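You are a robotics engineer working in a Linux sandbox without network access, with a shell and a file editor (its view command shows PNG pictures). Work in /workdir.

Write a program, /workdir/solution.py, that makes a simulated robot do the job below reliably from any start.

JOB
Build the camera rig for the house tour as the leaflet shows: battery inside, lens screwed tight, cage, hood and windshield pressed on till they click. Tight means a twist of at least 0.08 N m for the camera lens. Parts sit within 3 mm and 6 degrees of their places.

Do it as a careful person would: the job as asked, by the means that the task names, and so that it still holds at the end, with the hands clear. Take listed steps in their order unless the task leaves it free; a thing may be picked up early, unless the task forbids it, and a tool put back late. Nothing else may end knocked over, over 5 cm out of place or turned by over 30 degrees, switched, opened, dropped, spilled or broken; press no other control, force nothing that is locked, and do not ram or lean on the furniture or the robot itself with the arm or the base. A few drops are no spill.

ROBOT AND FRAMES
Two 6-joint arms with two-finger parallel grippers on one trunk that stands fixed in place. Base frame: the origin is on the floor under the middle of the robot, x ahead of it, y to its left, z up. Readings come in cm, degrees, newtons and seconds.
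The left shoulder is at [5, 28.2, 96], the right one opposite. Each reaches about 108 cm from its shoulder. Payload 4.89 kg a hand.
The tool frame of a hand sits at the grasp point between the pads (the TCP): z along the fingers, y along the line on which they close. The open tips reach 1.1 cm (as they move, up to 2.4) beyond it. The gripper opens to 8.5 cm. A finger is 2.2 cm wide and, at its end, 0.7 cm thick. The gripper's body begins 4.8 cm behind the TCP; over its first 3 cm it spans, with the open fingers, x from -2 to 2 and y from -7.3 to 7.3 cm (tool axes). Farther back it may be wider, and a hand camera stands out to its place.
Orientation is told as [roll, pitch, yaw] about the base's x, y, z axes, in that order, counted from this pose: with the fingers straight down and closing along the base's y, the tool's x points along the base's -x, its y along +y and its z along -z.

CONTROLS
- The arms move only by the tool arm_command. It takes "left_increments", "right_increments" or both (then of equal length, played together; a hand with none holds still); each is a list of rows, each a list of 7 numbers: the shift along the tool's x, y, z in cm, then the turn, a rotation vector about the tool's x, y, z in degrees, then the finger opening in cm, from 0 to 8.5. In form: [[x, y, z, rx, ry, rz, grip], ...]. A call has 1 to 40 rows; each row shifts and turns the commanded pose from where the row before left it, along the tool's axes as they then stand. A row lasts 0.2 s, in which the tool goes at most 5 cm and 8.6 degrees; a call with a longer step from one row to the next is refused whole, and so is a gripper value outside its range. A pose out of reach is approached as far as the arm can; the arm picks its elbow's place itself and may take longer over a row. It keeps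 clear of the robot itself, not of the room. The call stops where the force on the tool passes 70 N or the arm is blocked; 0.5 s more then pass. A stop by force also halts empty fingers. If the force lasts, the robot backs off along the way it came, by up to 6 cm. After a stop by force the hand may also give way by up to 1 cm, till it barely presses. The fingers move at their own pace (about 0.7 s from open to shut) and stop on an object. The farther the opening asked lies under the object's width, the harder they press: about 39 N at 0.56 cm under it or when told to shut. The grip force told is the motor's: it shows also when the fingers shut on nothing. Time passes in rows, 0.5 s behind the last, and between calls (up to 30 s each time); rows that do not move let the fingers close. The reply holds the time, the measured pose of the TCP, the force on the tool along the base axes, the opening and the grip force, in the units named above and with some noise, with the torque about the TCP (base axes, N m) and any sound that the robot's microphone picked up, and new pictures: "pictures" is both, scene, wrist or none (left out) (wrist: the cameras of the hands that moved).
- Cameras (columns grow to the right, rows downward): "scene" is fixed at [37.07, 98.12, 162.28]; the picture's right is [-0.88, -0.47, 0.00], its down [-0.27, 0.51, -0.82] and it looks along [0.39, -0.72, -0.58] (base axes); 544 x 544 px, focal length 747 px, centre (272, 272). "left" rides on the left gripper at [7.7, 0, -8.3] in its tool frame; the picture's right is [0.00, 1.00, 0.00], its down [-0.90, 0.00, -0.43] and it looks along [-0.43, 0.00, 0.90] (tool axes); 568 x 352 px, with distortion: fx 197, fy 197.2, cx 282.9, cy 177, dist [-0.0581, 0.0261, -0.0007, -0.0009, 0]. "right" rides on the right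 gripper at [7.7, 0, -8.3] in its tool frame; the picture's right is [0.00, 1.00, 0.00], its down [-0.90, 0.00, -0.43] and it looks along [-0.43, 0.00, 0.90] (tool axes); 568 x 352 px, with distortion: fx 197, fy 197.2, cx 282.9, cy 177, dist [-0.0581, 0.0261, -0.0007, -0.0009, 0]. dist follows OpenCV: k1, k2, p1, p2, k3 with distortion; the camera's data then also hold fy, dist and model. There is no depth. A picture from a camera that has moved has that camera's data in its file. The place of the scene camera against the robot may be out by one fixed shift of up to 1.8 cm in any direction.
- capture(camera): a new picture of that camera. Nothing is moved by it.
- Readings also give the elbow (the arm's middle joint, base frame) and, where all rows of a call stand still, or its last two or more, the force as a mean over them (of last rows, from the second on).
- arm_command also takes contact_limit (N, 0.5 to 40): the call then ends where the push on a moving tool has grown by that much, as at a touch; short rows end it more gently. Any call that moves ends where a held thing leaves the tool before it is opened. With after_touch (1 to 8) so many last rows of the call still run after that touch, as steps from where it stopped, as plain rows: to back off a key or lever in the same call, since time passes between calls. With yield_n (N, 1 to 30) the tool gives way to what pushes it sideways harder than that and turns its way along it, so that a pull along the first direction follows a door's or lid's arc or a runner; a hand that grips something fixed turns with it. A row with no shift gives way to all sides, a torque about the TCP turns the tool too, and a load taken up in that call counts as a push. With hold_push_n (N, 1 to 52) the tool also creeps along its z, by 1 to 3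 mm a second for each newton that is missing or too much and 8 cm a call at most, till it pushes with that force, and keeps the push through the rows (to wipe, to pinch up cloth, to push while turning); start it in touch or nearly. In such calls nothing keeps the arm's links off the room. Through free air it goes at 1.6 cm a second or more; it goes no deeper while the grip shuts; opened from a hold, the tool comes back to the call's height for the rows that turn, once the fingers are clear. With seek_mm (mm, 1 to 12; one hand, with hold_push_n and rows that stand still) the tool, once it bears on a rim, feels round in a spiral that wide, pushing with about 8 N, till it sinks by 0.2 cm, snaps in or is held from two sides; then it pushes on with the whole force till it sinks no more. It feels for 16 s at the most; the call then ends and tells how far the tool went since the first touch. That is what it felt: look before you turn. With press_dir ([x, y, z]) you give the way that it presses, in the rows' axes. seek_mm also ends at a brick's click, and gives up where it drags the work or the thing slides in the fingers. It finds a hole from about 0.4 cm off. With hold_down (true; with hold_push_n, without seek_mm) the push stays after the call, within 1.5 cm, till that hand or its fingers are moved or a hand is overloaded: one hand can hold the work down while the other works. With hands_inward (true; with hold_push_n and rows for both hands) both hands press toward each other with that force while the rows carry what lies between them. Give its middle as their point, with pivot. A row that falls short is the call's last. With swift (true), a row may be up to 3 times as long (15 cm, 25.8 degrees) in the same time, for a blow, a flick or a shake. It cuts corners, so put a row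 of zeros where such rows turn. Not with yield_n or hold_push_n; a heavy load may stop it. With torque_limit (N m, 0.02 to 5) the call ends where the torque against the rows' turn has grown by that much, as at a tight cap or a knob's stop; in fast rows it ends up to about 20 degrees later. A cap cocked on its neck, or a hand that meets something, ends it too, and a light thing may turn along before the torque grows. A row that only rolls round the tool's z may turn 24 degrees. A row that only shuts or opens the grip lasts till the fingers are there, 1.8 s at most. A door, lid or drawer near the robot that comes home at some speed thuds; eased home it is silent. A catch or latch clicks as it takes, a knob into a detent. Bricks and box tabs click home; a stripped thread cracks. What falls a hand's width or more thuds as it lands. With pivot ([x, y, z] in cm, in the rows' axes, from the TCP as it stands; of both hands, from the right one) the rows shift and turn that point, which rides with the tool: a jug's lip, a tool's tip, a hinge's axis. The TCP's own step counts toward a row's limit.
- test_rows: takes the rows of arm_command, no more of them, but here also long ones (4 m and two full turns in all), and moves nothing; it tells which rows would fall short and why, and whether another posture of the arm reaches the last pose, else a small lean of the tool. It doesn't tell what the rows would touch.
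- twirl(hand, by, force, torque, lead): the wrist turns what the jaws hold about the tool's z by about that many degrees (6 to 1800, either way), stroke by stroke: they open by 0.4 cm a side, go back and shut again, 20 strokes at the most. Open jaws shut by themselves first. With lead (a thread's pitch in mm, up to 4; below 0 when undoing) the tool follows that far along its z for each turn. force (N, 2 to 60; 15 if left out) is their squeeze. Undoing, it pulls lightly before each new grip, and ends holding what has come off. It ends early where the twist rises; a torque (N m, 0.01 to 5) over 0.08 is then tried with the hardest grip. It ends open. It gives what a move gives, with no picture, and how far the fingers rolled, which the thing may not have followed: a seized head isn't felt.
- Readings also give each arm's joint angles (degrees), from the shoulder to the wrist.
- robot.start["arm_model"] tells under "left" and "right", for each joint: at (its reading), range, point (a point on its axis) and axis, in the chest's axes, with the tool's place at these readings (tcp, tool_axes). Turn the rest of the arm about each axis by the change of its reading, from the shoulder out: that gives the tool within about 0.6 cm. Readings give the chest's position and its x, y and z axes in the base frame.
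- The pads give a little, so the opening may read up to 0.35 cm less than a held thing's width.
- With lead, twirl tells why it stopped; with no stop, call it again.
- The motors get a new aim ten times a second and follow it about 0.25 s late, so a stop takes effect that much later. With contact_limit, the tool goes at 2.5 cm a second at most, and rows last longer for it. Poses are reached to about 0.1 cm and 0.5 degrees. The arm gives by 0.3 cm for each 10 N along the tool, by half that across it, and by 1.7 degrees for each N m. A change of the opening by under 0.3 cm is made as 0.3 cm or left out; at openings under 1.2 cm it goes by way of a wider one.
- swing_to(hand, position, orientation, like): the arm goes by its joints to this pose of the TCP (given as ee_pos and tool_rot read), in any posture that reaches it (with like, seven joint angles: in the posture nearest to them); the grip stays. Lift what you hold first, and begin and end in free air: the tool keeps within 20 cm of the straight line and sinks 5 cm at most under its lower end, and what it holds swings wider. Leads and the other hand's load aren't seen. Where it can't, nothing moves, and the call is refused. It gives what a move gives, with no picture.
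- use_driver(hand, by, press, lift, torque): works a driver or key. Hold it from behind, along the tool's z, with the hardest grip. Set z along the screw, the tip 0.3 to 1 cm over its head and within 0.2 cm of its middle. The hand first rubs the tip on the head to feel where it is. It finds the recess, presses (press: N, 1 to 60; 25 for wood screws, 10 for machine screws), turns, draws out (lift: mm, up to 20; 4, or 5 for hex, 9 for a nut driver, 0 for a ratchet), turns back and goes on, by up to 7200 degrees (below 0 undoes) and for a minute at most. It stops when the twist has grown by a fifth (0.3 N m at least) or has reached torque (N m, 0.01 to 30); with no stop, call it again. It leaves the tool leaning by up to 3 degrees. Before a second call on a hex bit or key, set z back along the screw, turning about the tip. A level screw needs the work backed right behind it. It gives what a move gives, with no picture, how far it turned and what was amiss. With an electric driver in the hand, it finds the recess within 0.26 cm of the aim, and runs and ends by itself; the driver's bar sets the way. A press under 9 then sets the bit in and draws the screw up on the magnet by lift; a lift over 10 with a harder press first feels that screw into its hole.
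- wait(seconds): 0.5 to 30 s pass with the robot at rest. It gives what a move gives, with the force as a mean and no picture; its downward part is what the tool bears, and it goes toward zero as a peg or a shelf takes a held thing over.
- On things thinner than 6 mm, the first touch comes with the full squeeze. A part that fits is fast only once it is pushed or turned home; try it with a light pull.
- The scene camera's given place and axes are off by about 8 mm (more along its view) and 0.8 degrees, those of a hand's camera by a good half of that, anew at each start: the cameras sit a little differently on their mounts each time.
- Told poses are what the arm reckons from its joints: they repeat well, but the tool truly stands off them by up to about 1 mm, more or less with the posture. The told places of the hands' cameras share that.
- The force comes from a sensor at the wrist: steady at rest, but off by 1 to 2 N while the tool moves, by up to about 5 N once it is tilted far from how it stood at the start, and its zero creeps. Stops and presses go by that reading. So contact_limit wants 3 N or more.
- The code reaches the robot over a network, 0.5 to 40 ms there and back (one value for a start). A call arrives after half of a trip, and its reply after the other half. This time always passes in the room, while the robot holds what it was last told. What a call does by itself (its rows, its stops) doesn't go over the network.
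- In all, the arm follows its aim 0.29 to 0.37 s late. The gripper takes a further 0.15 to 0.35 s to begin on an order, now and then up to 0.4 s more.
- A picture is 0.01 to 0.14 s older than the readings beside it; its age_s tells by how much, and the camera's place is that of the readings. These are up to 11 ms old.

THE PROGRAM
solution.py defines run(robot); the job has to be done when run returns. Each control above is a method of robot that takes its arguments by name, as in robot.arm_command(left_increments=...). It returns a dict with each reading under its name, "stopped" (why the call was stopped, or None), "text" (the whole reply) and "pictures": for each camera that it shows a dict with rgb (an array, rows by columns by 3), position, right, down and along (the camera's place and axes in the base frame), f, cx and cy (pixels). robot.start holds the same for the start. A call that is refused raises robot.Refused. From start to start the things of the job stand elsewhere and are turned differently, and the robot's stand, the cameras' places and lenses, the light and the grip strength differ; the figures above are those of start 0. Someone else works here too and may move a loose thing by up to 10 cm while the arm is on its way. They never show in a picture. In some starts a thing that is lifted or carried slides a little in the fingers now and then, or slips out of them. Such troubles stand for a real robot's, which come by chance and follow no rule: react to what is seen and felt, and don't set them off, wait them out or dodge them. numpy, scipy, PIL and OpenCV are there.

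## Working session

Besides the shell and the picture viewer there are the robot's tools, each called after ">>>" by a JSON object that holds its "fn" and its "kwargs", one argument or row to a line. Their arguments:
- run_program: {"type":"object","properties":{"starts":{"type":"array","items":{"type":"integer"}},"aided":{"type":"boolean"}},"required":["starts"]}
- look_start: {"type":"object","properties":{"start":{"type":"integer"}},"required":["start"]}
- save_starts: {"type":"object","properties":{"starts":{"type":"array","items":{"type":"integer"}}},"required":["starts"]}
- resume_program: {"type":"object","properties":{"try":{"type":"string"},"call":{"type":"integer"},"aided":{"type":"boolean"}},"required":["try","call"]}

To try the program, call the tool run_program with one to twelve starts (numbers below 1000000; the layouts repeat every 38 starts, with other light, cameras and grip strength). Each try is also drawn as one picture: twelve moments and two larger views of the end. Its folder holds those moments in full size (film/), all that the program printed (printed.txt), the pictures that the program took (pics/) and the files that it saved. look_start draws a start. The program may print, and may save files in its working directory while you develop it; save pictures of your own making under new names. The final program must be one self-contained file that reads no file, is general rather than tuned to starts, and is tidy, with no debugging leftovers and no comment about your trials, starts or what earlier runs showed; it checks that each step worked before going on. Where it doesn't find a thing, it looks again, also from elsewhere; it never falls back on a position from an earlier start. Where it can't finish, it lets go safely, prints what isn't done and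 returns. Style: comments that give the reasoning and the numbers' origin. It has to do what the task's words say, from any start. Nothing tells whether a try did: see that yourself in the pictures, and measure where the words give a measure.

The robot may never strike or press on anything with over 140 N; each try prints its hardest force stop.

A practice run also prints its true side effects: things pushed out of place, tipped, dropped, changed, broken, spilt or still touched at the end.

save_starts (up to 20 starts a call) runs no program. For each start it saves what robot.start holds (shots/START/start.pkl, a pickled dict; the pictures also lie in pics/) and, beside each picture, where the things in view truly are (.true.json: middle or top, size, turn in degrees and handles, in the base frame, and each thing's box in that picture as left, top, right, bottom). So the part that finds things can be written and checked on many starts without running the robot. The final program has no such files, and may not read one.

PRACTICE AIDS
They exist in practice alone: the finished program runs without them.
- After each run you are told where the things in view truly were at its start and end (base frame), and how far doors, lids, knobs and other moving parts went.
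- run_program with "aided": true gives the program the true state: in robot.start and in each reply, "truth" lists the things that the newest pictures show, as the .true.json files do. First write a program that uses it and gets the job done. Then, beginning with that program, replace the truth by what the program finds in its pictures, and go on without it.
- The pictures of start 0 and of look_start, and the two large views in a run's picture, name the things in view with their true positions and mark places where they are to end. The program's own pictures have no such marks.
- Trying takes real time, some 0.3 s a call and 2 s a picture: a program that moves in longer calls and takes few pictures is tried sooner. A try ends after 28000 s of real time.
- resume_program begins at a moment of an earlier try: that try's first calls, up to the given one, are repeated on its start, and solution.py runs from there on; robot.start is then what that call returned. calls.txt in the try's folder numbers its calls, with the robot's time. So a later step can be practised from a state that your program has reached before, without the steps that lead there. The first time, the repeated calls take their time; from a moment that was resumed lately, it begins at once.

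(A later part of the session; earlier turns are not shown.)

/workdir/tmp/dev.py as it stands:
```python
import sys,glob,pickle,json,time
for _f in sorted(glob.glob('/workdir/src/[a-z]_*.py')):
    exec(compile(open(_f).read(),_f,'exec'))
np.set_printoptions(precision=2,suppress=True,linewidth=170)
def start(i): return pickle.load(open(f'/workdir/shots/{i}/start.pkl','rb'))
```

```bash
cd /workdir; cat src/e_parts.py src/i_grasp.py src/l_plan.py
```

```text
# ----------------------------------------------------------------------------------------------
# The things of the job. Sizes are measured from close pictures and with the gripper's jaws.
# ----------------------------------------------------------------------------------------------

TABLE_TOP, BOARD_TOP = 74.0, 74.8


def tripod_solids():
    """The origin is on the table under the column; the single leg points back, along +y."""
    solids = walls((3.56, 2.96), (2.5, 1.9), (5.2, 10.0), BLACK)
    solids += [box(3.56, 2.96, (4.0, 5.2), BLACK),
               Turned([(0, 2.4), (2.4, 2.4), (2.4, 4.0), (0, 4.0)], BLACK)]
    leg = [(r, y, z) for r, width, heights in ((1.5, 2.24, (2.2, 3.83)), (9.23, 1.42, (0.4, 1.08)))
           for y in span(width) for z in heights]
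    return solids + [Block(apply(turn(Z, a), leg), GREY) for a in (90, 210, 330)]


def cage_solids():
    """The origin is under the skirt; the round socket is at -x, the square shoe at +x."""
    return (walls((4.58, 3.98), (3.66, 3.06), (0, 2.85), RED)
            + walls((3.66, 3.06), (2.8, 2.2), (1.15, 2.85), RED)
            + walls((6.48, 3.98), (5.73, 3.33), (3.4, 4.57), RED)
            + walls((2.38, 2.38), (1.48, 1.48), (3.4, 4.97), METAL, (6.9, 0))
            + [box(16.4, 3.98, (2.85, 3.4), RED),
               Turned([(1.3, 3.4), (1.3, 5.18), (0.86, 5.18), (0.86, 3.4)], BLACK, (-6.7, 0))])


def camera_solids():
    """The origin is on the back; the lens mount faces +z, the red button +y."""
    button = [(1.7 + 0.52 * np.cos(a), y, 1.58 + 0.52 * np.sin(a))
              for a in np.radians(np.arange(22.5, 360, 45)) for y in (2.7, 2.8)]
    return [box(5.6, 5.54, (0, 3.19), PALE), box(4.37, (-1.31, 2.36), (-0.02, 0), BLACK),
            Turned([(1.64, 3.19), (1.64, 3.2), (0, 3.2)], BLACK, (0, 0.57)),
            Turned([(1.19, 3.2), (1.19, 3.62), (0, 3.62)], METAL, (0, 0.57)),
            Turned([(0.82, 3.62), (0.82, 3.72), (0, 3.72)], GREEN, (0, 0.57)), Block(button, RED)]


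def light_solids():
    """The origin is under the foot; the panel and the rails for the filter face -y."""
    solids = [box(1.38, 1.38, (0, 2.16), BLACK), box(5.38, (-1.0, 1.16), (2.16, 6.44), BLACK),
              box(4.75, (-1.7, -1.0), (2.16, 2.55), BLACK),
              box(4.75, (-1.7, -1.41), (2.55, 2.89), BLACK),
              box(4.0, (-1.02, -1.0), (2.86, 6.26), PANEL)]
    for side in (1, -1):
        solids += [box((side * 2.375, side * 2.69), (-1.7, -1.0), (2.16, 6.44), BLACK),
                   box((side * 2.04, side * 2.375), (-1.7, -1.41), (2.89, 6.44), BLACK)]
    return solids


def ring(outer, inner, top, centre):
    return Turned([(outer, 0.8), (outer, top), (inner, top), (inner, 0.8)], BOARD, centre)


SOLIDS = {
    "table": [box(80, 125, (-3, 0), TABLE)],
    "left board": [box(25, 24, (0, 0.8), BOARD),
                   *walls((2.95, 3.55), (1.95, 2.55), (0.8, 2.0), BOARD, (-7, -7))],
    "right board": [box(25, 24, (0, 0.8), BOARD), ring(1.65, 0.85, 2.4, (6, -1)),
                    ring(0.65, 0, 2.0, (6, -8)),
                    *walls((2.5, 2.5), (1.5, 1.5), (0.8, 2.2), BOARD, (6, 7)),
                    *walls((1.4, 5.7), (0.4, 4.7), (0.8, 2.0), BOARD, (-7, -7.5))],
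    "leaflet": [box((0.5, 19.5), 42, (0, 0.15), PAPER), box((14, 14.2), 26, (0, 24), PAPER),
                Block([(x + d, y, z) for y in span(42.1) for x, z in ((0, 0.1), (14.9, 26.6))
                       for d in (0, 0.15)], PAPER)],
    "tripod": tripod_solids(),
    "battery": [box(2.4, 1.8, (0, 6.2), BLUE)],
    "cage": cage_solids(),
    "camera": camera_solids(),
    "lens": [Turned([(0, 0.65), (1.22, 0.65), (1.22, 0), (1.61, 0), (1.66, 2.0)], BLACK),
             Turned([(1.66, 2.0), (1.66, 2.2)], METAL),
             Turned([(1.66, 2.2), (1.62, 2.36), (1.33, 2.36), (1.33, 3.0), (1.1, 3.0)], BLACK),
             Turned([(1.1, 3.0), (0, 3.05)], GLASS)],
    "hood": [Turned([(1.45, 0), (1.81, 0), (1.81, 0.72), (2.04, 0.72), (2.04, 2.0), (1.68, 2.0),
                     (1.68, 0.8), (1.45, 0.8), (1.45, 0)], GREY)],
    "light": light_solids(),
    "filter": [Block([(side * x, y, z) for side in (1, -1) for y in span(0.28)
                      for x, z in ((2.3, 0), (2.3, 4.82), (1.91, 5.32))], ORANGE)],
    "microphone": [Turned([(0, 0), (0.77, 0), (0.77, 3.82)], BLACK),
                   Turned([(0, 3.82), (1.1, 3.82), (1.1, 4.25), (0.8, 4.25), (0.8, 7.85),
                           (0.6, 8.15), (0, 8.15)], METAL)],
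    "windshield": [Turned([(0, 3.9), (0.85, 3.9), (0.85, 0), (1.4, 0), (1.69, 0.42), (1.69, 4.14),
                           (1.55, 4.79), (1.18, 5.39), (0, 5.7)], YELLOW)],
}
BULKS = {
    "table": crate(80, 125, (-74, 0)),
    "left board": crate(25, 24, (0, 0.8)) + crate(2.95, 3.55, (0, 2.0)).at(shift(-7, -7)),
    "right board": sum((crate(x, y, (0, top)).at(shift(*centre)) for x, y, top, centre in (
        (25, 24, 0.8, (0, 0)), (3.3, 3.3, 2.4, (6, -1)), (1.3, 1.3, 2.0, (6, -8)),
        (2.5, 2.5, 2.2, (6, 7)), (1.4, 5.7, 2.0, (-7, -7.5)))), NOTHING),
    "leaflet": crate((0, 9), 42, (0, 30.5)).at(turn(Y, 29.3)) + crate((8, 19.5), 42, (0, 14)),
    "tripod": sum((crate(8.6, 2.24, 1.2).at(turn(Z, a) @ shift(5.0, 0, 2.0) @ turn(Y, 19.5))
                   for a in (90, 210, 330)), crate(3.56, 2.96, (4, 10)) + crate(4.8, 4.8, (0, 4))),
    "battery": crate(2.4, 1.8, (0, 6.2)),
    "cage": (crate(4.58, 3.98, (0, 2.85)) + crate(16.4, 3.98, (2.85, 3.4))
             + crate(6.48, 3.98, (3.4, 4.57)) + crate((5.71, 8.09), 2.38, (3.4, 4.97))
             + crate((-8.0, -5.4), 2.6, (3.4, 5.18))),
    "camera": (crate(5.6, 5.54, (0, 3.2)) + crate(2.4, (-0.63, 1.77), (3.2, 3.72))
               + crate((0.8, 2.6), (2.7, 2.9), (0.7, 2.5))),     # no finger may near the button
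    "lens": drum(1.66, (0, 3.0)),
    "hood": drum(2.04, (0, 2.0)),
    "light": sum((crate(x, (-1.7, -1.0), z) for x, z in (
        (5.38, (2.16, 2.89)), ((2.04, 2.69), (2.16, 6.44)), ((-2.69, -2.04), (2.16, 6.44)))),
        crate(1.38, 1.38, (0, 2.16)) + crate(5.38, (-1.0, 1.16), (2.16, 6.44))),
    "filter": crate(4.6, 0.28, (0, 5.32)),
    "microphone": crate(1.6, 1.6, (0, 8.15)) + crate(2.2, 2.2, (3.82, 4.25)),
    "windshield": drum(1.69, (0, 5.7)),
}


class Thing:
    """Something on the table. spins: how many turns about its z leave it the same. ups: which of
    its own directions may point up when it lies about; with none it only ever stands flat."""

    def __init__(self, name, spins=1, ups=(), yaws=range(0, 360, 15)):
        self.name, self.shape, self.bulk, self.ups = name, Shape(SOLIDS[name]), BULKS[name], ups
        self.symmetries = turn(Z, np.arange(0, 360, 360 / spins))
        self.stances = np.zeros((0, 4, 4))
        for up in ups or [Z]:
            for T in turn(Z, yaws) @ inv(frame((0, 0, 0), up, Y if up[0] else X)):
                if not (gap(T @ self.symmetries, self.stances[:, None])[1] < 1).any():
                    self.stances = np.r_[self.stances, [T]]
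        self.pose = None
        self.views = []         # the pictures that show it where it is now

    @property
    def middle(self):
        return apply(self.pose, self.shape.middle)

    def like(self, T, other):
        """Of the poses that look just like T, the one that is nearest to the other."""
        if len(self.symmetries) > 2:
            return frame(T[:3, 3], T[:3, 2], align(other[:3, 2], T[:3, 2])[:3, :3] @ other[:3, 0])
        return (T @ self.symmetries)[gap(T @ self.symmetries, other)[1].argmin()]


# ----------------------------------------------------------------------------------------------
# The parts: where each belongs and how it can be gripped
# ----------------------------------------------------------------------------------------------

class Grip:
    """Poses of the TCP in a part's frame that close on the same two faces, with their costs.
    shut: the opening to ask for, which sets the squeeze. flush: the tips must reach the table."""

    def __init__(self, width, poses, costs, shut=0.0, flush=False):
        self.width, self.poses, self.costs = width, poses, costs
        self.shut, self.flush = shut, flush
        self.opening = min(width + 1.4, 8.5)
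        self.bulk = finger_bulk(width + 0.1) + hand_bulk(self.opening)


def find_grasps(part, across, *extents):
    """The Grip on two faces of a box in the part's frame; across numbers the closing axis.

    For each direction of approach, in steps of 15 degrees, it keeps the fingertip positions with
    the best hold: of all, and of those that stay over the table or over the host's rim."""
    ends, closing = np.array([span(extent) for extent in extents], float), np.eye(3)[across]
    grip = Grip(np.ptp(ends[across]), None, None, part.squeeze)
    ends[across] = ends[across].mean()
    cells = [np.linspace(a, b, int((b - a) / 0.2) + 1) for a, b in ends]
    face = np.array(list(itertools.product(*cells)))
    # A round part touches along a line, which holds about as well as a strip of 1.5 cm.
    cell_area = np.prod([b - a or 1.5 for a, b in np.delete(ends, across, 0)]) / len(face)
    floors = [(up, (part.shape.hull @ up).min() + margin) for up in part.ups or [Z]
              for margin in (0.25, 0.9)]
    floors += [(part.way, (part.shape.hull @ part.way).min() + part.rim + 0.2)]
    first = frame(ends.mean(1), np.roll(closing, 1), np.roll(closing, 2))
    poses, costs = [], []
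    for F in (first @ turn(Y, a) @ turn(Z, b) for a in range(0, 360, 15) for b in (0, 180)):
        x, _, z = apply(inv(F), face).T
        tips = np.array(list(itertools.product(np.arange(-8, 9) * 0.35, [0],
                                               z.min() + np.arange(0.6, 5, 0.1))))
        aside, behind = 1.1 - np.abs(x - tips[:, :1]), tips[:, 2:] - z
        touch = np.clip(np.minimum(aside, np.minimum(behind, 3.76 - behind)) / 0.5, 0, 1)
        area = touch.sum(1) * cell_area
        tips, touch, area = tips[area > 0.4], touch[area > 0.4], area[area > 0.4]
        # Weight and push twist the part in the jaws unless they pass through the touched patch.
        touch /= touch.sum(1, keepdims=True)
        arm = touch @ face - part.shape.middle * Z
        cost = (1.5 / area + 0.3 * np.abs(touch @ x - tips[:, 0]) + 0.05 * np.linalg.norm(arm, axis=1)
                + 0.4 * np.linalg.norm(np.cross(arm, part.way), axis=1))
        tried = F @ pose(tips - fingertip(grip.width) * Z)
        hands = grip.bulk.at(tried)
        cost[hands.clearance(part.bulk, 0.1) < 0.04] = np.inf
        above = [np.isfinite(cost)] + [-hands.reach(-up) >= floor for up, floor in floors]
        best = {np.where(a & b, cost, np.inf).argmin()
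                for a, b in itertools.combinations_with_replacement(above, 2)
                if (a & b & above[0]).any()}
        poses += [tried[k] for k in sorted(best)]
        costs += [cost[k] for k in sorted(best)]
    grip.poses, grip.costs = np.array(poses), np.array(costs)
    return grip


def edge_grip():
    """A filter that has fallen flat offers only its side edges, which get a gentle 18 N. The poses
    are 5 mm short of the table; the rest is felt."""
    poses = [frame((0, side * (0.36 + fingertip(4.6)), 3.6), -side * Y, way * Z)
             for side in (1, -1) for way in (1, -1)]
    return Grip(4.6, np.array(poses), np.full(4, 2.0), shut=4.1, flush=True)


class Part(Thing):
    """seat: its pose on its host. It comes off along way, in its own frame, and is clear of the
    host after rim cm. faces: for find_grasps. push: the force that makes it click, if it does.
    slack: how far over its seat it is guided so well that it may be let go, to slide home."""

    def __init__(self, name, host, seat, rim, faces, spins=1, ups=(), way=Z, push=0, squeeze=0.0,
                 slack=0.0):
        super().__init__(name, spins, ups)
        self.host, self.seat, self.rim, self.way, self.slack = host, seat, rim, way, slack
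        self.faces, self.push, self.squeeze = faces, push, squeeze
        self.fastens = bool(push) or name == "lens"
        self.on = self.fast = False
        self.dragged_from = []

    def grips(self):
        grips = [find_grasps(self, *faces) for faces in self.faces]
        return grips + [edge_grip()] if self.name == "filter" else grips

    @property
    def home(self):
        return self.like(self.host.pose @ self.seat, self.pose)

    @property
    def height(self):
        """How far it is from its seat, along the way on."""
        return (inv(self.home) @ self.pose)[:3, 3] @ self.way

    @property
    def lodged(self):
        """Whether it sticks on or in its host, and so has to come off the way it goes on."""
        return bool(self.pose is not None and self.host and self.host.on
                    and gap(self.pose, self.home)[0] < self.rim + 0.5)


def make_parts():
    """The parts in the leaflet's order. Seats and rims were felt out with the robot's hand."""
    any_side, round_part = [Z, -Z, Y, -Y, X, -X], {"spins": 24, "ups": [Z, Y, -Z]}
    column, cell = (3.56, 2.96, (5.5, 10)), (2.4, 1.8, (0, 6.2))
    tripod = Part("tripod", None, None, 0, [(0, *column), (1, *column)])
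    battery = Part("battery", tripod, shift(z=5.2), 4.8, [(0, *cell), (1, *cell)], 2, [Z, Y, X],
                   slack=2.0)
    cage = Part("cage", tripod, shift(z=8.8), 1.2,
                [(1, 4.58, 3.98, (0, 4.57)), (0, 6.48, 3.98, (3.4, 4.57)),
                 (0, 4.58, 3.98, (0, 2.85))], ups=any_side[:4], push=24)
    body = (5.6, 5.54, (0, 3.19))
    camera = Part("camera", cage, shift(0, 1.6, 6.2) @ turn(X, 90), 1.17, [(0, *body), (1, *body)],
                  ups=any_side, way=Y)
    lens = Part("lens", camera, shift(0, 0.57, 3.2), 0.55, [(0, 3.32, 0, (0.5, 2.28))], **round_part)
    hood = Part("hood", lens, shift(z=2.38), 0.65, [(0, 4.08, 0, (0.72, 2.0))], push=19,
                **round_part)
    light = Part("light", cage, shift(6.9, 0, 3.4), 1.57,
                 [(1, 4.0, (-1.0, 1.16), (2.9, 6.44)), (0, 5.38, (-1.7, 1.16), (2.16, 6.44))]
                 + [(1, rail, (-1.7, 1.16), (2.16, 6.44)) for rail in ((2.04, 2.69), (-2.69, -2.04))],
                 ups=any_side)
    gel = Part("filter", light, shift(0, -1.21, 2.55), 3.89, [(1, 4.0, 0.28, (0, 5.32))], 2,
               [Z, Y, X], slack=2.0)
    microphone = Part("microphone", cage, shift(-6.7, 0, 3.4), 1.78,
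                      [(0, 1.6, 0, (4.3, 7.85)), (0, 1.6, 0, (0, 3.8))], **round_part)
    windshield = Part("windshield", microphone, shift(z=4.25), 3.9, [(0, 3.38, 0, (0.42, 4.14))],
                      push=9, squeeze=2.3, **round_part)       # foam: 4 N at this opening
    return [tripod, battery, cage, camera, lens, hood, light, gel, microphone, windshield]


# ----------------------------------------------------------------------------------------------
# Planning: where the rig is built, and by which grasps and resting places a part gets onto it
# ----------------------------------------------------------------------------------------------

# While lens and hood go on, the other hand holds the camera from above, across its sides. Its own
# camera then stands out in front and sees the mount.
HOLD = frame((0, 1.6, 1.6), -Y, Z)
REGRASP = 2.0       # the cost of setting a part down on the way, on the scale of the grasps' costs
CATCH = 90          # degrees that the lens is turned in one grip, for its thread to catch


def twirlable(grasps):
    """The lens is turned about the hand's axis, and the fingertips must pass the tray's wall."""
    aside = (grasps[..., :2, 3] * grasps[..., :2, 0]).sum(-1)       # the jaws centre the other way
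    return ((angle_between(grasps[..., :3, 2], -Z) < 4) & (np.abs(aside) < 0.3)
            & (grasps[..., 2, 3] - fingertip(3.3) > 0.55))


class Planner(Bench):
    def rig_place(self):
        """Between the boards, facing the robot and near the table's edge, since the wrist of the
        level hand that screws the lens on hangs low; not over the parts that are picked up later."""
        xs, ys, yaws = np.meshgrid(self.edge + np.arange(9, 24), np.arange(-14, 17.0), np.arange(-105, -59, 15))
        poses = pose(np.stack([xs, ys, 0 * xs + TABLE_TOP], -1)) @ turn(Z, yaws)
        poses = np.concatenate([poses.reshape(-1, 4, 4), [self.tripod.pose]])
        x, y, _ = poses[:, :3, 3].T
        yaw = angle_about(Z, X, poses[:, :3, 0])
        later = sum((part.bulk.at(part.pose) for part in self.parts[5:] if part.pose is not None), NOTHING)
        feet = self.tripod.bulk.at(poses).clearance(self.clutter(self.table, self.tripod))
        shade = crate(19, (-6, 2), (0, 22)).at(poses).clearance(later, 8)
        screwing = poses @ self.cage.seat @ self.camera.seat @ self.lens.seat @ shift(z=3) @ turn(X, 180)
        rolling = drum(10.5, (-14.5, -8.5))     # the hand's camera, as the hand rolls
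        level = np.array([hand.room(screwing, rolling, self.clutter(*self.parts[:5]))
                          for hand in self.hands])
        cost = (((x - 77) / 8) ** 2 + (y / 12) ** 2 + (wrap(yaw + 85) / 20) ** 2
                + (8 - shade) ** 2 / 25 + 2 * (2 - feet) ** 2
                + (2 - np.maximum(level, -1) + 3 * (level < 0.6)).sum(0))
        cost[:-1] += 0.5 + 100 * (feet[:-1] < 0.3)      # a move has to be worth it
        return poses[cost.argmin()]

    def openness(self, part, places):
        """How far these places on the table are from all that stands up, to 13 cm."""
        return crate(0, 0, (2, 20)).at(pose(places)).clearance(
            self.clutter(part, self.table, *self.boards), 13)

    def rests(self, part):
        """Yields spot by spot, the near and roomy first, the poses that the part could be set in."""
        xs, ys, zs = np.meshgrid(np.arange(62, 90, 1.5), np.arange(-50, 51, 1.5), (TABLE_TOP, BOARD_TOP))
        places = np.stack([xs, ys, zs], -1).reshape(-1, 3)
        radius = part.shape.radius + 0.3
        borne = np.zeros(len(places), bool)
        for thing, margin in ((self.table, radius + 3), *((board, radius) for board in self.boards)):
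            local = apply(inv(thing.pose), places)
            borne |= ((np.abs(local[:, :2]) < thing.shape.high[:2] - margin).all(1)
                      & (np.abs(local[:, 2] - 0.8 * (thing in self.boards)) < 0.4))
        places = places[borne]
        places = places[drum(radius, (0.3, 12)).at(pose(places)).clearance(self.clutter(part)) > 0.1]
        merit = self.openness(part, places) - 0.12 * np.linalg.norm(places - part.middle, axis=1)
        stances = part.stances
        if part.name == "filter":       # too thin to stand
            stances = stances[np.abs(stances[:, 2, 1]) > 0.9]
        if part is self.camera:         # not on its button, nor on its mount
            stances = stances[(stances[:, 2, 1] > -0.5) & (stances[:, 2, 2] > -0.5)]
        stances = stances[::2]
        stances = pose(-apply(stances, part.shape.middle[None])[:, 0] * [1, 1, 0]) @ stances
        stances[:, 2, 3] += 0.3 * (part.name == "filter") - lowest(part.shape, stances)
        while merit.max(initial=-np.inf) > -np.inf:
            best = places[merit.argmax()]
            yield pose(best) @ stances
            merit[np.linalg.norm(places - best, axis=1) < 10] = -np.inf

    def access(self, hand, part, grip, T, wanted, seated):
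        """For each wanted grasp: the cost of gripping or letting go while the part is at T (infinite
        where it cannot be done), and which of the part's equal poses there is best for it."""
        places = T @ part.symmetries
        poses = places[:, None] @ grip.poses
        obstacles = self.clutter(part)
        lift = (part.rim + HOVER) * (T[:3, :3] @ part.way) if seated else HOVER * Z
        lean = angle_between(poses[..., :3, 2], -Z) / 90
        cost = np.where(wanted & (lean < 1.07), 0.8 * lean ** 2, np.inf)
        if seated and part in (self.lens, self.hood):
            obstacles += hand_bulk(7).at(self.camera.pose @ HOLD @ shift(z=-2))
            askew = angle_between(grip.poses[:, :3, 2], -Z)
            cost += np.abs(poses[..., 2, 0]) + askew / 20       # the two cameras see crosswise
            if part is self.lens:
                cost[:, ~twirlable(grip.poses)] = np.inf
                cost += hand.strain(hand.kin.inverse(poses @ turn(Z, CATCH))).reshape(cost.shape)
        cost += hand.strain(hand.kin.inverse(poses)).reshape(cost.shape)
        for moved, more in ((poses, NOTHING), (poses @ shift(z=-BACK / 2), NOTHING),
                            (poses @ shift(z=-BACK), part.bulk.at(T)),
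                            (pose(lift / 2) @ poses, NOTHING), (pose(lift) @ poses, NOTHING)):
            open_ = np.isfinite(cost)
            gaps = hand.room(moved[open_], grip.bulk, obstacles + more)
            cost[open_] += np.where(gaps > 0.1, 0.12 / np.maximum(gaps, 0.1) - 0.06, np.inf)
        return cost.min(0), places[cost.argmin(0)]

    def rest_for(self, hand):
        """Where the held part is best set down just as it is held."""
        grip = Grip(hand.width, hand.grasp[None], np.zeros(1))
        for rests in self.rests(hand.load):
            found = [self.access(hand, hand.load, grip, T, True, False) for T in rests]
            cost, places = min(found, key=lambda result: result[0][0])
            if np.isfinite(cost[0]):
                return places[0]
        raise Trouble(f"there is no place to set the {hand.load.name} down")

    def plan(self, part, goal):
        """The first leg of the cheapest way to bring the part to the goal: the hand, its Grip, the
        TCP's pose for picking up, the pose to take the part to, and whether that is the goal.
        None if there is no way from where the part is."""
        options = [(hand, grip) for hand in self.hands for grip in part.grips]
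        options += [(hand, Grip(hand.width, hand.grasp[None], np.zeros(1)))
                    for hand in self.hands if hand.load is part]
        grasps = [(hand, grip, G) for hand, grip in options for G in grip.poses]
        holds = np.concatenate([grip.costs for _, grip in options])
        every, held = np.isfinite(holds), part in self.loads

        def access(T, wanted, seated=False):
            masks = np.split(wanted, np.cumsum([len(grip.poses) for _, grip in options]))
            results = [self.access(hand, part, grip, T, mask, seated)
                       for (hand, grip), mask in zip(options, masks)]
            return [np.concatenate(column) for column in zip(*results)]

        if held:
            here, starts = np.r_[holds[:-1] + np.inf, 0], [part.pose] * len(holds)
        else:
            here, starts = access(part.pose, every, part.lodged)
        there, ends = access(goal, every, part is not self.tripod)
        if part.slack:
            short = pose(part.slack * part.way)
            cost, places = access(goal @ short, np.isinf(there), True)
            ends = np.where(np.isinf(there)[:, None, None], places @ inv(short), ends)
            there = np.minimum(there, cost + 1)
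        if np.isinf(there).all():
            raise Trouble(f"no hand gets to the place of the {part.name}")
        to_go, costs, places, wobble = there, [], [], []
        for spot, rests in enumerate(self.rests(part) if np.isfinite(here).any() else ()):
            # A part that is in hand goes on as it is if it can; a dear way does if it has to.
            if (here + holds + to_go).min() < (20 if held and spot == 0 else 6 if spot < 4 else 99):
                break
            for T in rests:
                cost, place = access(T, every)
                costs.append(cost)
                places.append(place)
                wobble.append(0.3 * (apply(T, part.shape.middle)[2] - TABLE_TOP))
            to_go = there
            for _ in range(3):      # Bellman-Ford, for ways with up to three new grasps
                via = costs + ((costs + holds + to_go).min(1) + REGRASP + wobble)[:, None]
                to_go = np.minimum(there, via.min(0))
        total = here + holds + to_go
        best = total.argmin()
        if np.isinf(total[best]):
            return None
        (hand, grip, G), final = grasps[best], there[best] <= to_go[best]
        end = ends[best] if final else places[via[:, best].argmin()][best]
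        return hand, grip, starts[best] @ G, end, final

    def touch(self, spot, leans, move):
        """The hand, and its pose, that best put the shut fingertips on a spot from above and then
        move them on; None if there is no room for that."""
        poses = (turn(Z, range(0, 360, 45))[:, None, None] @ turn(X, leans)[:, None]
                 @ turn(Z, range(0, 360, 90)) @ pose(axes=FINGERS_DOWN)).reshape(-1, 4, 4)
        tips = apply(turn(Z, [0, 180]) @ shift(z=fingertip(0)), PAD_SHAPE.hull).reshape(-1, 3)
        tips = apply(poses, tips)
        low = tips[..., 2:] < tips[..., 2:].min(1, keepdims=True) + 0.05
        poses = pose(spot - (tips * low).sum(1) / low.sum(1)) @ poses
        best = None, np.inf
        for hand in self.hands:
            distance, angle = gap(hand.T, poses)
            cost = poses[:, 2, 2] + hand.strain(hand.kin.inverse(poses)) + angle / 2000 + distance / 100
            for offset in (HOVER * Z, *np.outer([0, 0.5, 1], move) + 0.9 * Z):
                cost[hand.room(pose(offset) @ poses, hand_bulk(0), self.clutter()) < 0.3] = np.inf
            if cost.min() < best[1]:
                best = (hand, poses[cost.argmin()]), cost.min()
        return best[0]
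```

View /workdir/tmp/a.png

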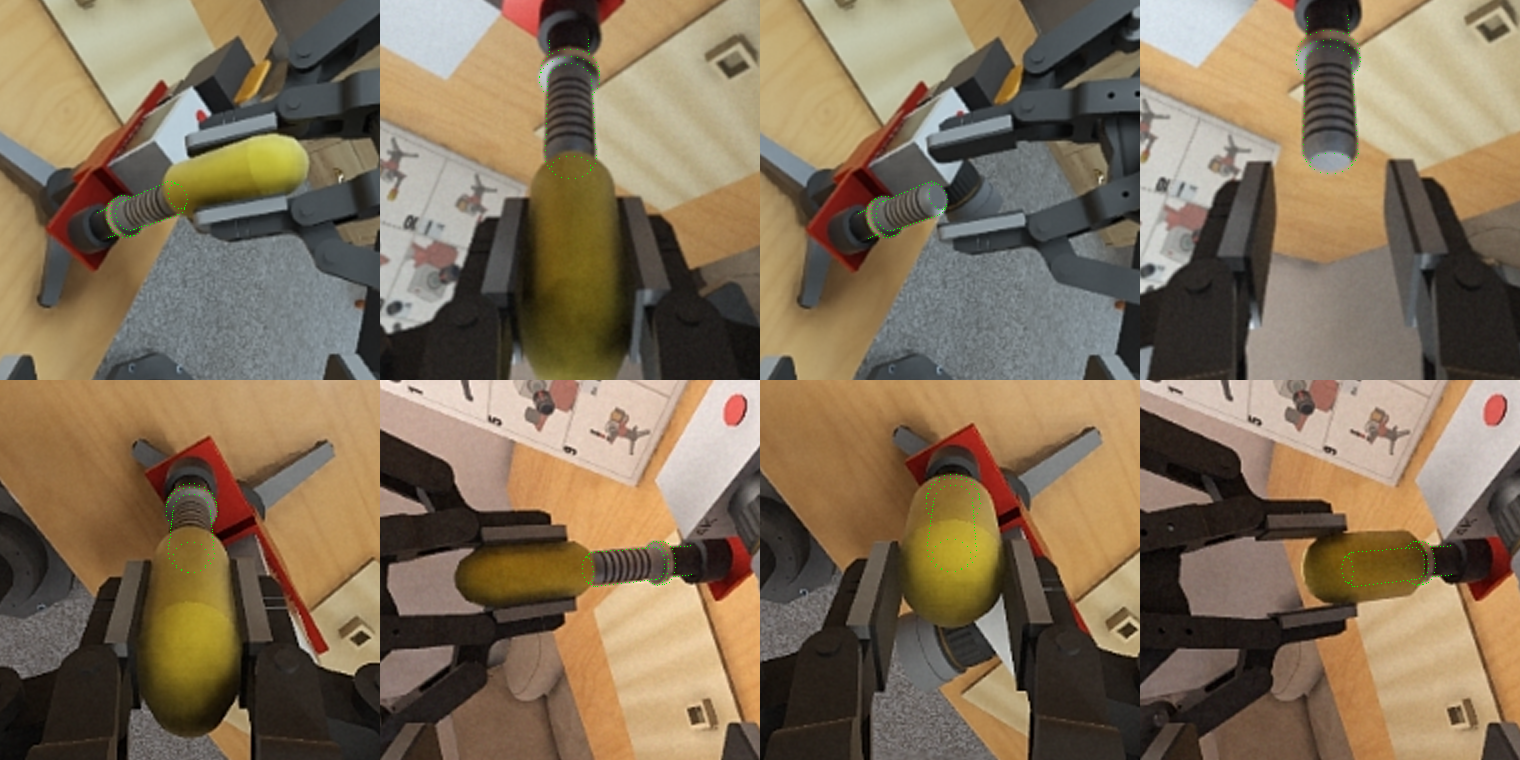

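```bash
cd /workdir; cat tmp/devtail.py; cat tmp/build.py; cat tmp/rp.py; cat tmp/lg.py; cat tmp/ed.py
```

```text
PROFILE=0
RESUME=None
import pickle, time, copy, traceback
np.set_printoptions(precision=2,suppress=True,linewidth=200)
_LOG=open('log.txt','w') if not globals().get('REPLAY') else sys.stdout
_N=[0]; _T0=time.time()
def log(*a): print(_N[0],*a,file=_LOG,flush=True)
class Rec:
    def __init__(s,robot):
        s.r=robot; s.start=robot.start; s.Refused=robot.Refused; s.f=open('rec.pkl','wb'); pickle.dump(pickle.load(open('/workdir/runs/'+RESUME[0]+'/rec.pkl','rb')) if RESUME else robot.start,s.f)
    def __getattr__(s,name):
        def call(**k):
            r=getattr(s.r,name)(**k); _N[0]+=1
            c=dict(r); c['pictures']={a:{x:y for x,y in b.items() if x!='rgb'} for a,b in (r.get('pictures') or {}).items()}
            pickle.dump((name,k,c),s.f); s.f.flush()
            ex=[l.split('): the force on the tool changed by as')[0][:150] for l in r['text'].split('\n') if l and not l.startswith(('left_','right_','chest','t:')) and 'joints allow' not in l and 'so far:' not in l] if name!='capture' else []
            if ex:
                h=k.get('hand') or ('left' if 'left_increments' in k else 'right')
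                log('   >',name,h[0],{a:b for a,b in k.items() if 'incr' not in a},r[h+'_contact_force'],ex)
            return r
        return call
def v6(D): return np.r_[D[:3,3],turn_vector(D)]
def hook(cls,name,before=None,after=None):
    f=getattr(cls,name)
    def g(s,*a,**k):
        m=before(s,*a) if before else None
        r=f(s,*a,**k)
        if after: after(s,r,m,*a)
        return r
    setattr(cls,name,g)
_fit=fit; LAST={}
def fit(*a,**k):
    r=_fit(*a,**k); LAST.update({t.name:round(float(x),2) for t,x in r.items()}); return r
hook(Bench,'find',after=lambda s,r,m,t,v:log('find',t.name,'%.2f'%r,t.middle,t.pose[2,:3]))
hook(Bench,'first_survey',after=lambda s,r,m:log('eyes',*[v6(h.eye.error) for h in s.hands],'%.0fs'%(time.time()-_T0)))
hook(Planner,'plan',after=lambda s,r,m,p,g:r and log('plan',p.name,r[0].side,'held' if r[0].load else 'w%.1f lean %.0f'%(r[1].width,angle_between(r[2][:3,2],-Z)),'final' if r[4] else ('rest',r[3][:3,3],r[3][2,:3]),'%.0fs'%(time.time()-_T0)))
hook(Bench,'confirm',lambda s,p,v:p.pose,lambda s,r,m,p,v:log(' confirm',v6(inv(m)@p.pose),LAST[p.name]))
hook(Job,'close_on',after=lambda s,r,m,h,p,*a:log(' closed',p.name,h.width))
hook(Bench,'measure_load',lambda s,h,*a:(h.load.pose,h.load.host and h.load.host.pose),lambda s,r,m,h,*a:log(' load',v6(inv(m[0])@h.load.pose),'%.2f'%r[h.load],*(['host',v6(inv(m[1])@h.load.host.pose),'%.2f'%r[h.load.host],'rel',v6(inv(h.load.home)@h.load.pose)] if h.load.host in r else [])))
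def _line(s,goal,step=2.0,f=Hand.line,**k):
    r=f(s,goal,step,**k); p=s.load
    if p and p.host and p.host.on and step<0.15 and gap(p.pose,p.home)[0]<6: log('  at',v6(inv(p.home)@p.pose))
    return r
Hand.line=_line
def _seated(s,part,views,f=Bench.check_seat):
    global fit
    g=fit; got=[]
    def spy(*a,**k):
        r=g(*a,**k); got.append(v6(inv(part.home)@part.pose)); got.append('%.2f g%.1f'%(r[part],s.evidence(part,views)[0])); return r
    fit=spy
    try: r=f(s,part,views)
    finally: fit=g
    log(' SEATED' if part.on else ' UNSEATED',part.name,*got); return r
Bench.check_seat=_seated
_ST=open('states.pkl','wb')
def state(s): return {t.name:(t.pose,getattr(t,'on',0),getattr(t,'fast',0)) for t in s.scene}|{h.side:(h.eye.error,h.eye.gain,h.load and h.load.name,h.grasp,h.opening,h.T,h.q,h.width) for h in s.hands}
def dump(s,tag): pickle.dump((_N[0],tag,state(s)),_ST); _ST.flush()
hook(Job,'advance',lambda s,p:dump(s,'advance'))
hook(Bench,'look',after=lambda s,r,m,h:dump(s,h.side))
if RESUME:
    def _loadall(f):
        out=[]; f=open(f,'rb')
        while True:
            try: out.append(pickle.load(f))
            except EOFError: return out
    _D='/workdir/runs/'+RESUME[0]
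    def _init(s,robot,f=Bench.__init__):
        rec=_loadall(_D+'/rec.pkl'); now=robot.start; robot.start=rec[0]; f(s,robot)
        st=[x for x in _loadall(_D+'/states.pkl') if x[0]<=RESUME[1]][-1][2]
        named={t.name:t for t in [s.table,s.leaflet,*s.boards,*s.parts]}
        for k,t in named.items(): t.pose,t.on,t.fast=st.get(k,(None,0,0))
        for h in s.hands:
            h.eye.error,h.eye.gain,l,h.grasp,h.opening=st[h.side][:5]; h.load=None; h.read(now); h.aim=h.T
            if l and not h.empty: h.load=named[l]; h.hold=h.opening; h.read(now)
            elif l: named[l].pose=None
        s.surveys=1; s.tripod.seat=s.tripod.pose
    Bench.__init__=_init
_print=print
def print(*a,**k):
    _print(*a,**k)
    if not k: log('!!',*a)
_run=run
def run(robot):
    import cProfile; pr=cProfile.Profile(time.process_time) if PROFILE else None
    try:
        if pr: pr.runcall(_run,Rec(robot)); pr.dump_stats('prof.out')
        else: _run(Rec(robot))
    except Exception: print(traceback.format_exc()[-1500:])
    print('calls',_N[0],'%.0fs cpu %.0fs'%(time.time()-_T0,time.process_time()))
import sys,glob
s=''.join(open(f).read() for f in sorted(glob.glob('/workdir/src/[a-z]_*.py')))
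if 'dev' in sys.argv: s+='\n\n'+open('/workdir/tmp/devtail.py').read()
if len(sys.argv)>2: s=s.replace('RESUME=None','RESUME=(%r,%s)'%(sys.argv[2],sys.argv[3]))
open('/workdir/solution.py','w').write(s); compile(s,'s','exec'); print(s.count('\n'),'lines')
exec(open('/workdir/tmp/dev.py').read())
from PIL import Image
def loadall(f):
    out=[]; f=open(f,'rb')
    while True:
        try: out.append(pickle.load(f))
        except EOFError: return out
def v6(D): return np.r_[D[:3,3],turn_vector(D)]
class Run:
    def __init__(s,pat):
        s.dir=sorted(glob.glob('/workdir/runs/'+pat))[-1]
        s.rec=loadall(s.dir+'/rec.pkl'); s.start=s.rec[0]; s.Refused=KeyError
        try: s.states=loadall(s.dir+'/states.pkl')
        except FileNotFoundError: s.states=[]
        s.job=Job(s); s.pic=dict(zip([i for i,r in enumerate(s.rec) if i and r[0]=='capture'][::-1],sorted(glob.glob(s.dir+'/pics/*.png'))[::-1])); s.pic=dict(sorted(s.pic.items()))
    def restore(s,n,tag=None):
        st=[x for x in s.states if x[0]<=n and (tag is None or x[1]==tag)][-1][2]; s.set(st); return s.job
    def set(s,st):
        J=s.job; named={t.name:t for t in [J.table,J.leaflet,*J.boards,*J.parts]}
        for k,t in named.items():
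            t.pose,t.on,t.fast=st.get(k,(None,0,0))
        for h in J.hands:
            v=st[h.side]; h.eye.error,h.eye.gain,l,h.grasp,h.opening=v[:5]; h.load=named[l] if l else None
            if len(v)>5: h.T,h.q,h.width=v[5:]
    def readings(s,n):
        k=n
        while k>0 and 'left_ee_pos' not in s.rec[k][2]: k-=1
        for h in s.job.hands:
            l=h.load; h.load=None; h.read(s.rec[k][2]); h.load=l
    def capture(s,camera):
        p=dict(s.rec[s.n][2]['pictures'][camera]); p['rgb']=np.array(Image.open(s.pic[s.n]).convert('RGB'))
        return {'pictures':{camera:p}}
    def view(s,n):
        s.n=n; side=s.rec[n][1]['camera']; s.readings(n)
        return s.job.look(s.job.hands[side=='right'])
def overlay(view,things,scene,zoom=2,centre=None,size=None,col=((0,255,0),(255,0,255),(0,255,255),(255,255,0))):
    im=cv2.resize(view.rgb,None,fx=zoom,fy=zoom,interpolation=cv2.INTER_CUBIC)
    for i,t in enumerate(things):
        e=Edges(view,t.shape,t.pose,view.robot_bulk,[x for x in scene if x is not t])
        for p in (view.project(apply(t.pose,e.points))+.5)*zoom-.5: cv2.circle(im,(int(round(p[0])),int(round(p[1]))),0 if zoom<3 else 1,col[i%4],-1)
    if centre is not None:
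        c=(view.project(centre)*zoom).astype(int); im=np.pad(im,((size,size),(size,size),(0,0))); c=np.clip(c,0,np.array(im.shape[1::-1])-2*size)+size
        im=im[c[1]-size//2:c[1]+size//2,c[0]-size//2:c[0]+size//2]
    return im
def save(ims,n=None,f='/workdir/tmp/a.png'):
    n=n or len(ims); ims=list(ims)+[0*ims[0]]*(-len(ims)%n)
    Image.fromarray(np.vstack([np.hstack(ims[i:i+n]) for i in range(0,len(ims),n)])).save(f)
def caps(R,a,b): return [n for n in R.pic if a<=n<=b]
def shot(R,n,names,zoom=3,size=380,fitit=None):
    J=R.restore(n); v=R.view(n); P={p.name:p for p in J.parts}
    for h in J.hands:
        if h.load: h.load.pose=h.T@inv(h.grasp)
    ts=[P[k] for k in names]
    return overlay(v,ts,J.scene,zoom,ts[0].middle,size)
def path(R,n):
    name,k,c=R.rec[n]
    if name!='arm_command': return None,None,None
    side='left' if 'left_increments' in k else 'right'; R.readings(n-1); h=R.job.hands[side=='right']; T=h.T; out=[T]
    for r in k[side+'_increments']:
        for _ in range(4): T=T@small_move(np.array(r[:6])/4); out.append(T)
    return h,np.array(out),h.width
import sys,glob,re
# lg.py run_glob [from] [to] [regex]
for d in sorted(glob.glob('/workdir/runs/'+sys.argv[1])):
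    a=int(sys.argv[2]) if len(sys.argv)>2 else 0; b=int(sys.argv[3]) if len(sys.argv)>3 else 99999; pat=sys.argv[4] if len(sys.argv)>4 else ''
    print('==',d[14:])
    for l in open(d+'/log.txt'):
        m=re.match(r'(\d+) ',l)
        if not m or not a<=int(m[1])<=b or not re.search(pat,l): continue
        l=re.sub(r'\s+',' ',l); l=l.replace('[ ','[').replace(' ]',']').replace('arm_command ','').replace("'contact_limit': ",'cl').replace('-0. ','0 ').replace('0. ','0 ').replace('-0.','-.').replace(' 0.',' .').replace('[0.','[.').replace('stopped in row','row').replace("'",'').replace('"','')
        l=re.sub(r' \((left|right) hand','',l)
        print(l[:200])
def sub(f,a,b,n=1):
    f=[x for x in __import__('glob').glob('/workdir/src/'+f+'_*.py')][0] if len(f)==1 else f
    s=open(f).read(); assert s.count(a)>=1,(f,a); assert n==0 or s.count(a)==1,('many',f,a); s=s.replace(a,b); open(f,'w').write(s)
```

```bash
cd /workdir; python tmp/lg.py '041*' 0 9999 '!!' | cut -c1-220; ls runs | tail -15
```

```text
== 041_start25
59 !! Looking again, since the battery has slipped out of the left hand. 
357 !! Looking again, since the windshield is no longer where it was. 
451 !! Done. 
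451 !! calls 451 2308s cpu 300s 
== 041_start26
263 !! Looking again, since the fingers did not close on the microphone as they should. 
355 !! Looking again, since the windshield has slipped out of the right hand. 
396 !! Looking again, since the windshield is not found. 
441 !! Looking again, since the windshield is not found. 
486 !! Looking again, since the windshield is not found. 
537 !! Looking again, since the windshield is not found. 
586 !! Giving up, since the windshield is not found. 
589 !! Not done: windshield 
589 !! calls 589 2589s cpu 366s 
== 041_start29
35 !! Looking again, since the tripod is no longer where it was. 
292 !! Looking again, since the filter is no longer where it was. 
397 !! Looking again, since the windshield is caught on something. 
464 !! Looking again, since the windshield and the microphone are not seen as they should be. 
493 !! Looking again, since the left arm was stopped. 
504 !! Looking again, since the right arm was stopped. 
525 !! Giving up, since the windshield has slipped out of the left hand. 
526 !! Not done: microphone, windshield 
526 !! calls 526 2433s cpu 297s 
== 041_start32
275 !! Looking again, since the windshield is no longer where it was. 
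== 041_start33
79 !! Looking again, since the fingers did not close on the cage as they should. 
324 !! Looking again, since the windshield is no longer where it was. 
== 041_start34
74 !! Looking again, since the cage is no longer where it was. 
421 !! Looking again, since the windshield has slipped out of the left hand. 
463 !! Looking again, since the windshield is not found. 
556 !! Done. 
556 !! calls 556 2493s cpu 317s 
== 041_start35
59 !! Looking again, since the battery has slipped out of the left hand. 
138 !! Looking again, since the cage has slipped out of the left hand. 
== 041_start38
61 !! Looking again, since the battery and the tripod are not seen as they should be. 
366 !! Looking again, since the fingers did not close on the windshield as they should. 
466 !! Done. 
466 !! calls 466 2301s cpu 294s 
== 041_start39
33 !! Looking again, since the tripod is no longer where it was. 
156 !! Looking again, since the camera has slipped out of the left hand. 
366 !! Looking again, since the microphone has slipped out of the right hand. 
502 !! Done. 
502 !! calls 502 2333s cpu 308s 
== 041_start40
168 !! Looking again, since the fingers did not close on the lens as they should. 
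439 !! Done. 
439 !! calls 439 2237s cpu 265s 
037_start31
037_start37
038_start37
039_start37
040_start5
041_start25
041_start26
041_start29
041_start32
041_start33
041_start34
041_start35
041_start38
041_start39
041_start40
```

```bash
cd /workdir; python tmp/lg.py '041_start26' 335 357; python tmp/lg.py '041_start29' 385 400; python tmp/lg.py '041_start38' 355 367;  python tmp/lg.py '041_start38' 395 440; python tmp/lg.py '041_start34' 405 423
```

```text
== 041_start26
336 confirm [.07 .05 .14 -.2 -.34 3.06] .72 
340 > r {} [.2, .1, .2] [row 1): the held thing left the tool; the commanded pose is now the measured one] 
340 closed windshield 2.99 
341 plan windshield right held final 1625s 
345 load [-.23 -.06 .1 -2.38 10.96 -.] .77 host [-.06 -.03 -.03 0 -.01 .05] .74 rel [-.27 .09 7.11 -2.2 10.89 -.] 
348 load [-.06 .07 .02 -.33 2.07 -.21] .74 host [-.07 -.03 -.02 0 .02 .03] .74 rel [-.04 .04 4.37 -.48 1.88 -.] 
350 > r {} [.2, 1.1, -.7] [heard: thud] 
351 > r {cl4} [.2, 1.1, -.1] [heard: thud, thud] 
351 at [0 0 3.21 .1 .06 -.] 
353 load [-.46 -.12 1.27 5.02 -25.36 -.01] .37 host [-.08 -.01 -.03 0 .02 .07] .71 rel [-.46 -.13 4.48 5.11 -25.36 -.] 
355 !! Looking again, since the windshield has slipped out of the right hand. 
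== 041_start29
386 SEATED microphone [.01 .01 -.04 .02 .02 .] .74 g1.2 [-.03 .01 -.06 -.01 .31 .] .74 g1.1 
386 plan windshield left w3.4 lean 0 final 2073s 
390 confirm [.07 -.05 .03 .21 -.03 -2.14] .74 
394 closed windshield 2.45 
395 > l {cl15} [.4, .3, .3] [row 4): the held thing left the tool; the commanded pose is now the measured one] 
397 !! Looking again, since the windshield is caught on something. 
== 041_start38
356 SEATED microphone [-.05 -.01 -.03 .01 -.05 .] .69 g0.5 [-.01 .02 -.05 .17 -.7 .] .69 g0.5 
356 plan windshield right w3.4 lean 0 final 1660s 
360 confirm [.09 -.05 .05 .22 .09 .51] .75 
364 > r {} [.5, -.8, -.4] [row 1): the held thing left the tool; the commanded pose is now the measured one] 
366 !! Looking again, since the fingers did not close on the windshield as they should. 
== 041_start38
413 SEATED battery 
413 SEATED cage 
413 SEATED camera [0 .04 -.06 .12 -.02 .08] .77 g1.1 [.01 .08 -.11 1.04 .32 .34] .78 g1.1 
413 SEATED lens 
413 SEATED hood 
413 SEATED light [0 .02 -.02 .05 .04 -.49] .73 g0.4 [0 .07 -.06 .25 .06 -2.34] .78 g0.6 
413 SEATED filter [-.02 .01 -.05 0 -.08 -.11] .67 g0.6 [-.06 -.03 -.14 -.22 -.43 -2.11] .88 g0.6 
413 SEATED microphone [.01 0 -.03 -.13 .05 -.] .73 g0.8 [-.02 -.09 -.05 -1.02 .26 -.] .75 g0.8 
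413 plan windshield right w3.4 lean 1 final 2158s 
416 confirm [.13 .04 .12 -.07 .32 -4.99] .76 
420 closed windshield 2.43 
421 plan windshield right held final 2178s 
427 load [-.03 0 .17 .09 -.43 -.05] .82 host [-.01 -.02 -.05 -.02 0 .01] .87 rel [-.06 -.17 7.14 .08 -.34 -.] 
430 load [-.02 -.01 .1 -.07 -.62 -.07] .79 host [-.02 0 -.03 -.01 .01 -.01] .83 rel [-.02 -.09 4.33 .03 -.84 .] 
433 at [-.02 -.06 3.21 .15 .07 -.] 
435 load [-.01 .02 -1.24 .61 .16 -.02] .80 host [-.04 0 -.02 0 .01 -.01] .57 rel [-.04 -.02 1.96 .77 .24 -.] 
436 at [-.04 -.02 1.97 .77 .24 -.] 
440 SEATED windshield [.04 -.01 .02 .01 -.01 -.] .77 g0.9 [-.01 -.01 .13 .23 -.18 .] .78 g0.9 
== 041_start34
407 > l {cl4} [1.7, 1.3, -.3] [row 4] 
407 at [.11 .03 4.14 -.07 -.08 -.] 
409 load [.02 -.15 .05 -1.7 .12 .] .59 host [-.04 -.01 -.05 .02 -.02 -.09] .79 rel [.2 -.13 4.18 -1.79 .07 .] 
411 > l {cl12} [1.5, 1.3, -1.3] [row 1): the held thing left the tool; the commanded pose is now the measured one] 
414 load [.07 0 -.06 .76 -.29 .37] .59 host [-.07 .08 -.06 .01 -.05 -.07] .79 rel [.09 -.06 4.25 .6 -.32 -.] 
417 at [-.09 .02 3.26 .11 .13 -.] 
419 load [.03 -.11 1.04 1.05 -.45 .05] .63 host [0 -.03 -.04 0 -.01 .04] .75 rel [-.2 0 4.28 1.18 -.38 .] 
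421 > l {cl8} [1.1, .9, -1.3] [row 5): the held thing left the tool; the commanded pose is now the measured one] 
421 !! Looking again, since the windshield has slipped out of the left hand. 
```

```bash
cd /workdir; python tmp/lg.py '041_start26' 255 264; python tmp/lg.py '041_start33' 70 80; python tmp/lg.py '041_start40' 160 169;  python tmp/lg.py '041_start38' 52 62; tail -3 runs/041_start26/calls.txt | cut -c1-200
```

```text
== 041_start26
257 confirm [.18 .02 .07 -.1 -.09 -5.64] .89 
263 !! Looking again, since the fingers did not close on the microphone as they should. 
== 041_start33
73 confirm [.06 .05 .03 -.04 .04 -.16] .9 
79 !! Looking again, since the fingers did not close on the cage as they should. 
== 041_start40
161 confirm [.03 .03 .04 .05 -.83 .] .63 
168 !! Looking again, since the fingers did not close on the lens as they should. 
== 041_start38
53 closed battery 1.81 
54 plan battery left held final 263s 
60 load [-.17 -.02 -.04 .04 .45 .31] .93 host [-.07 .01 -.04 .01 0 -.01] .06 rel [.09 .1 7.82 .07 .64 -.03] 
61 !! Looking again, since the battery and the tripod are not seen as they should be. 
587 1637.2 s arm_command
588 1638.2 s arm_command
589 1639.2 s arm_command
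```

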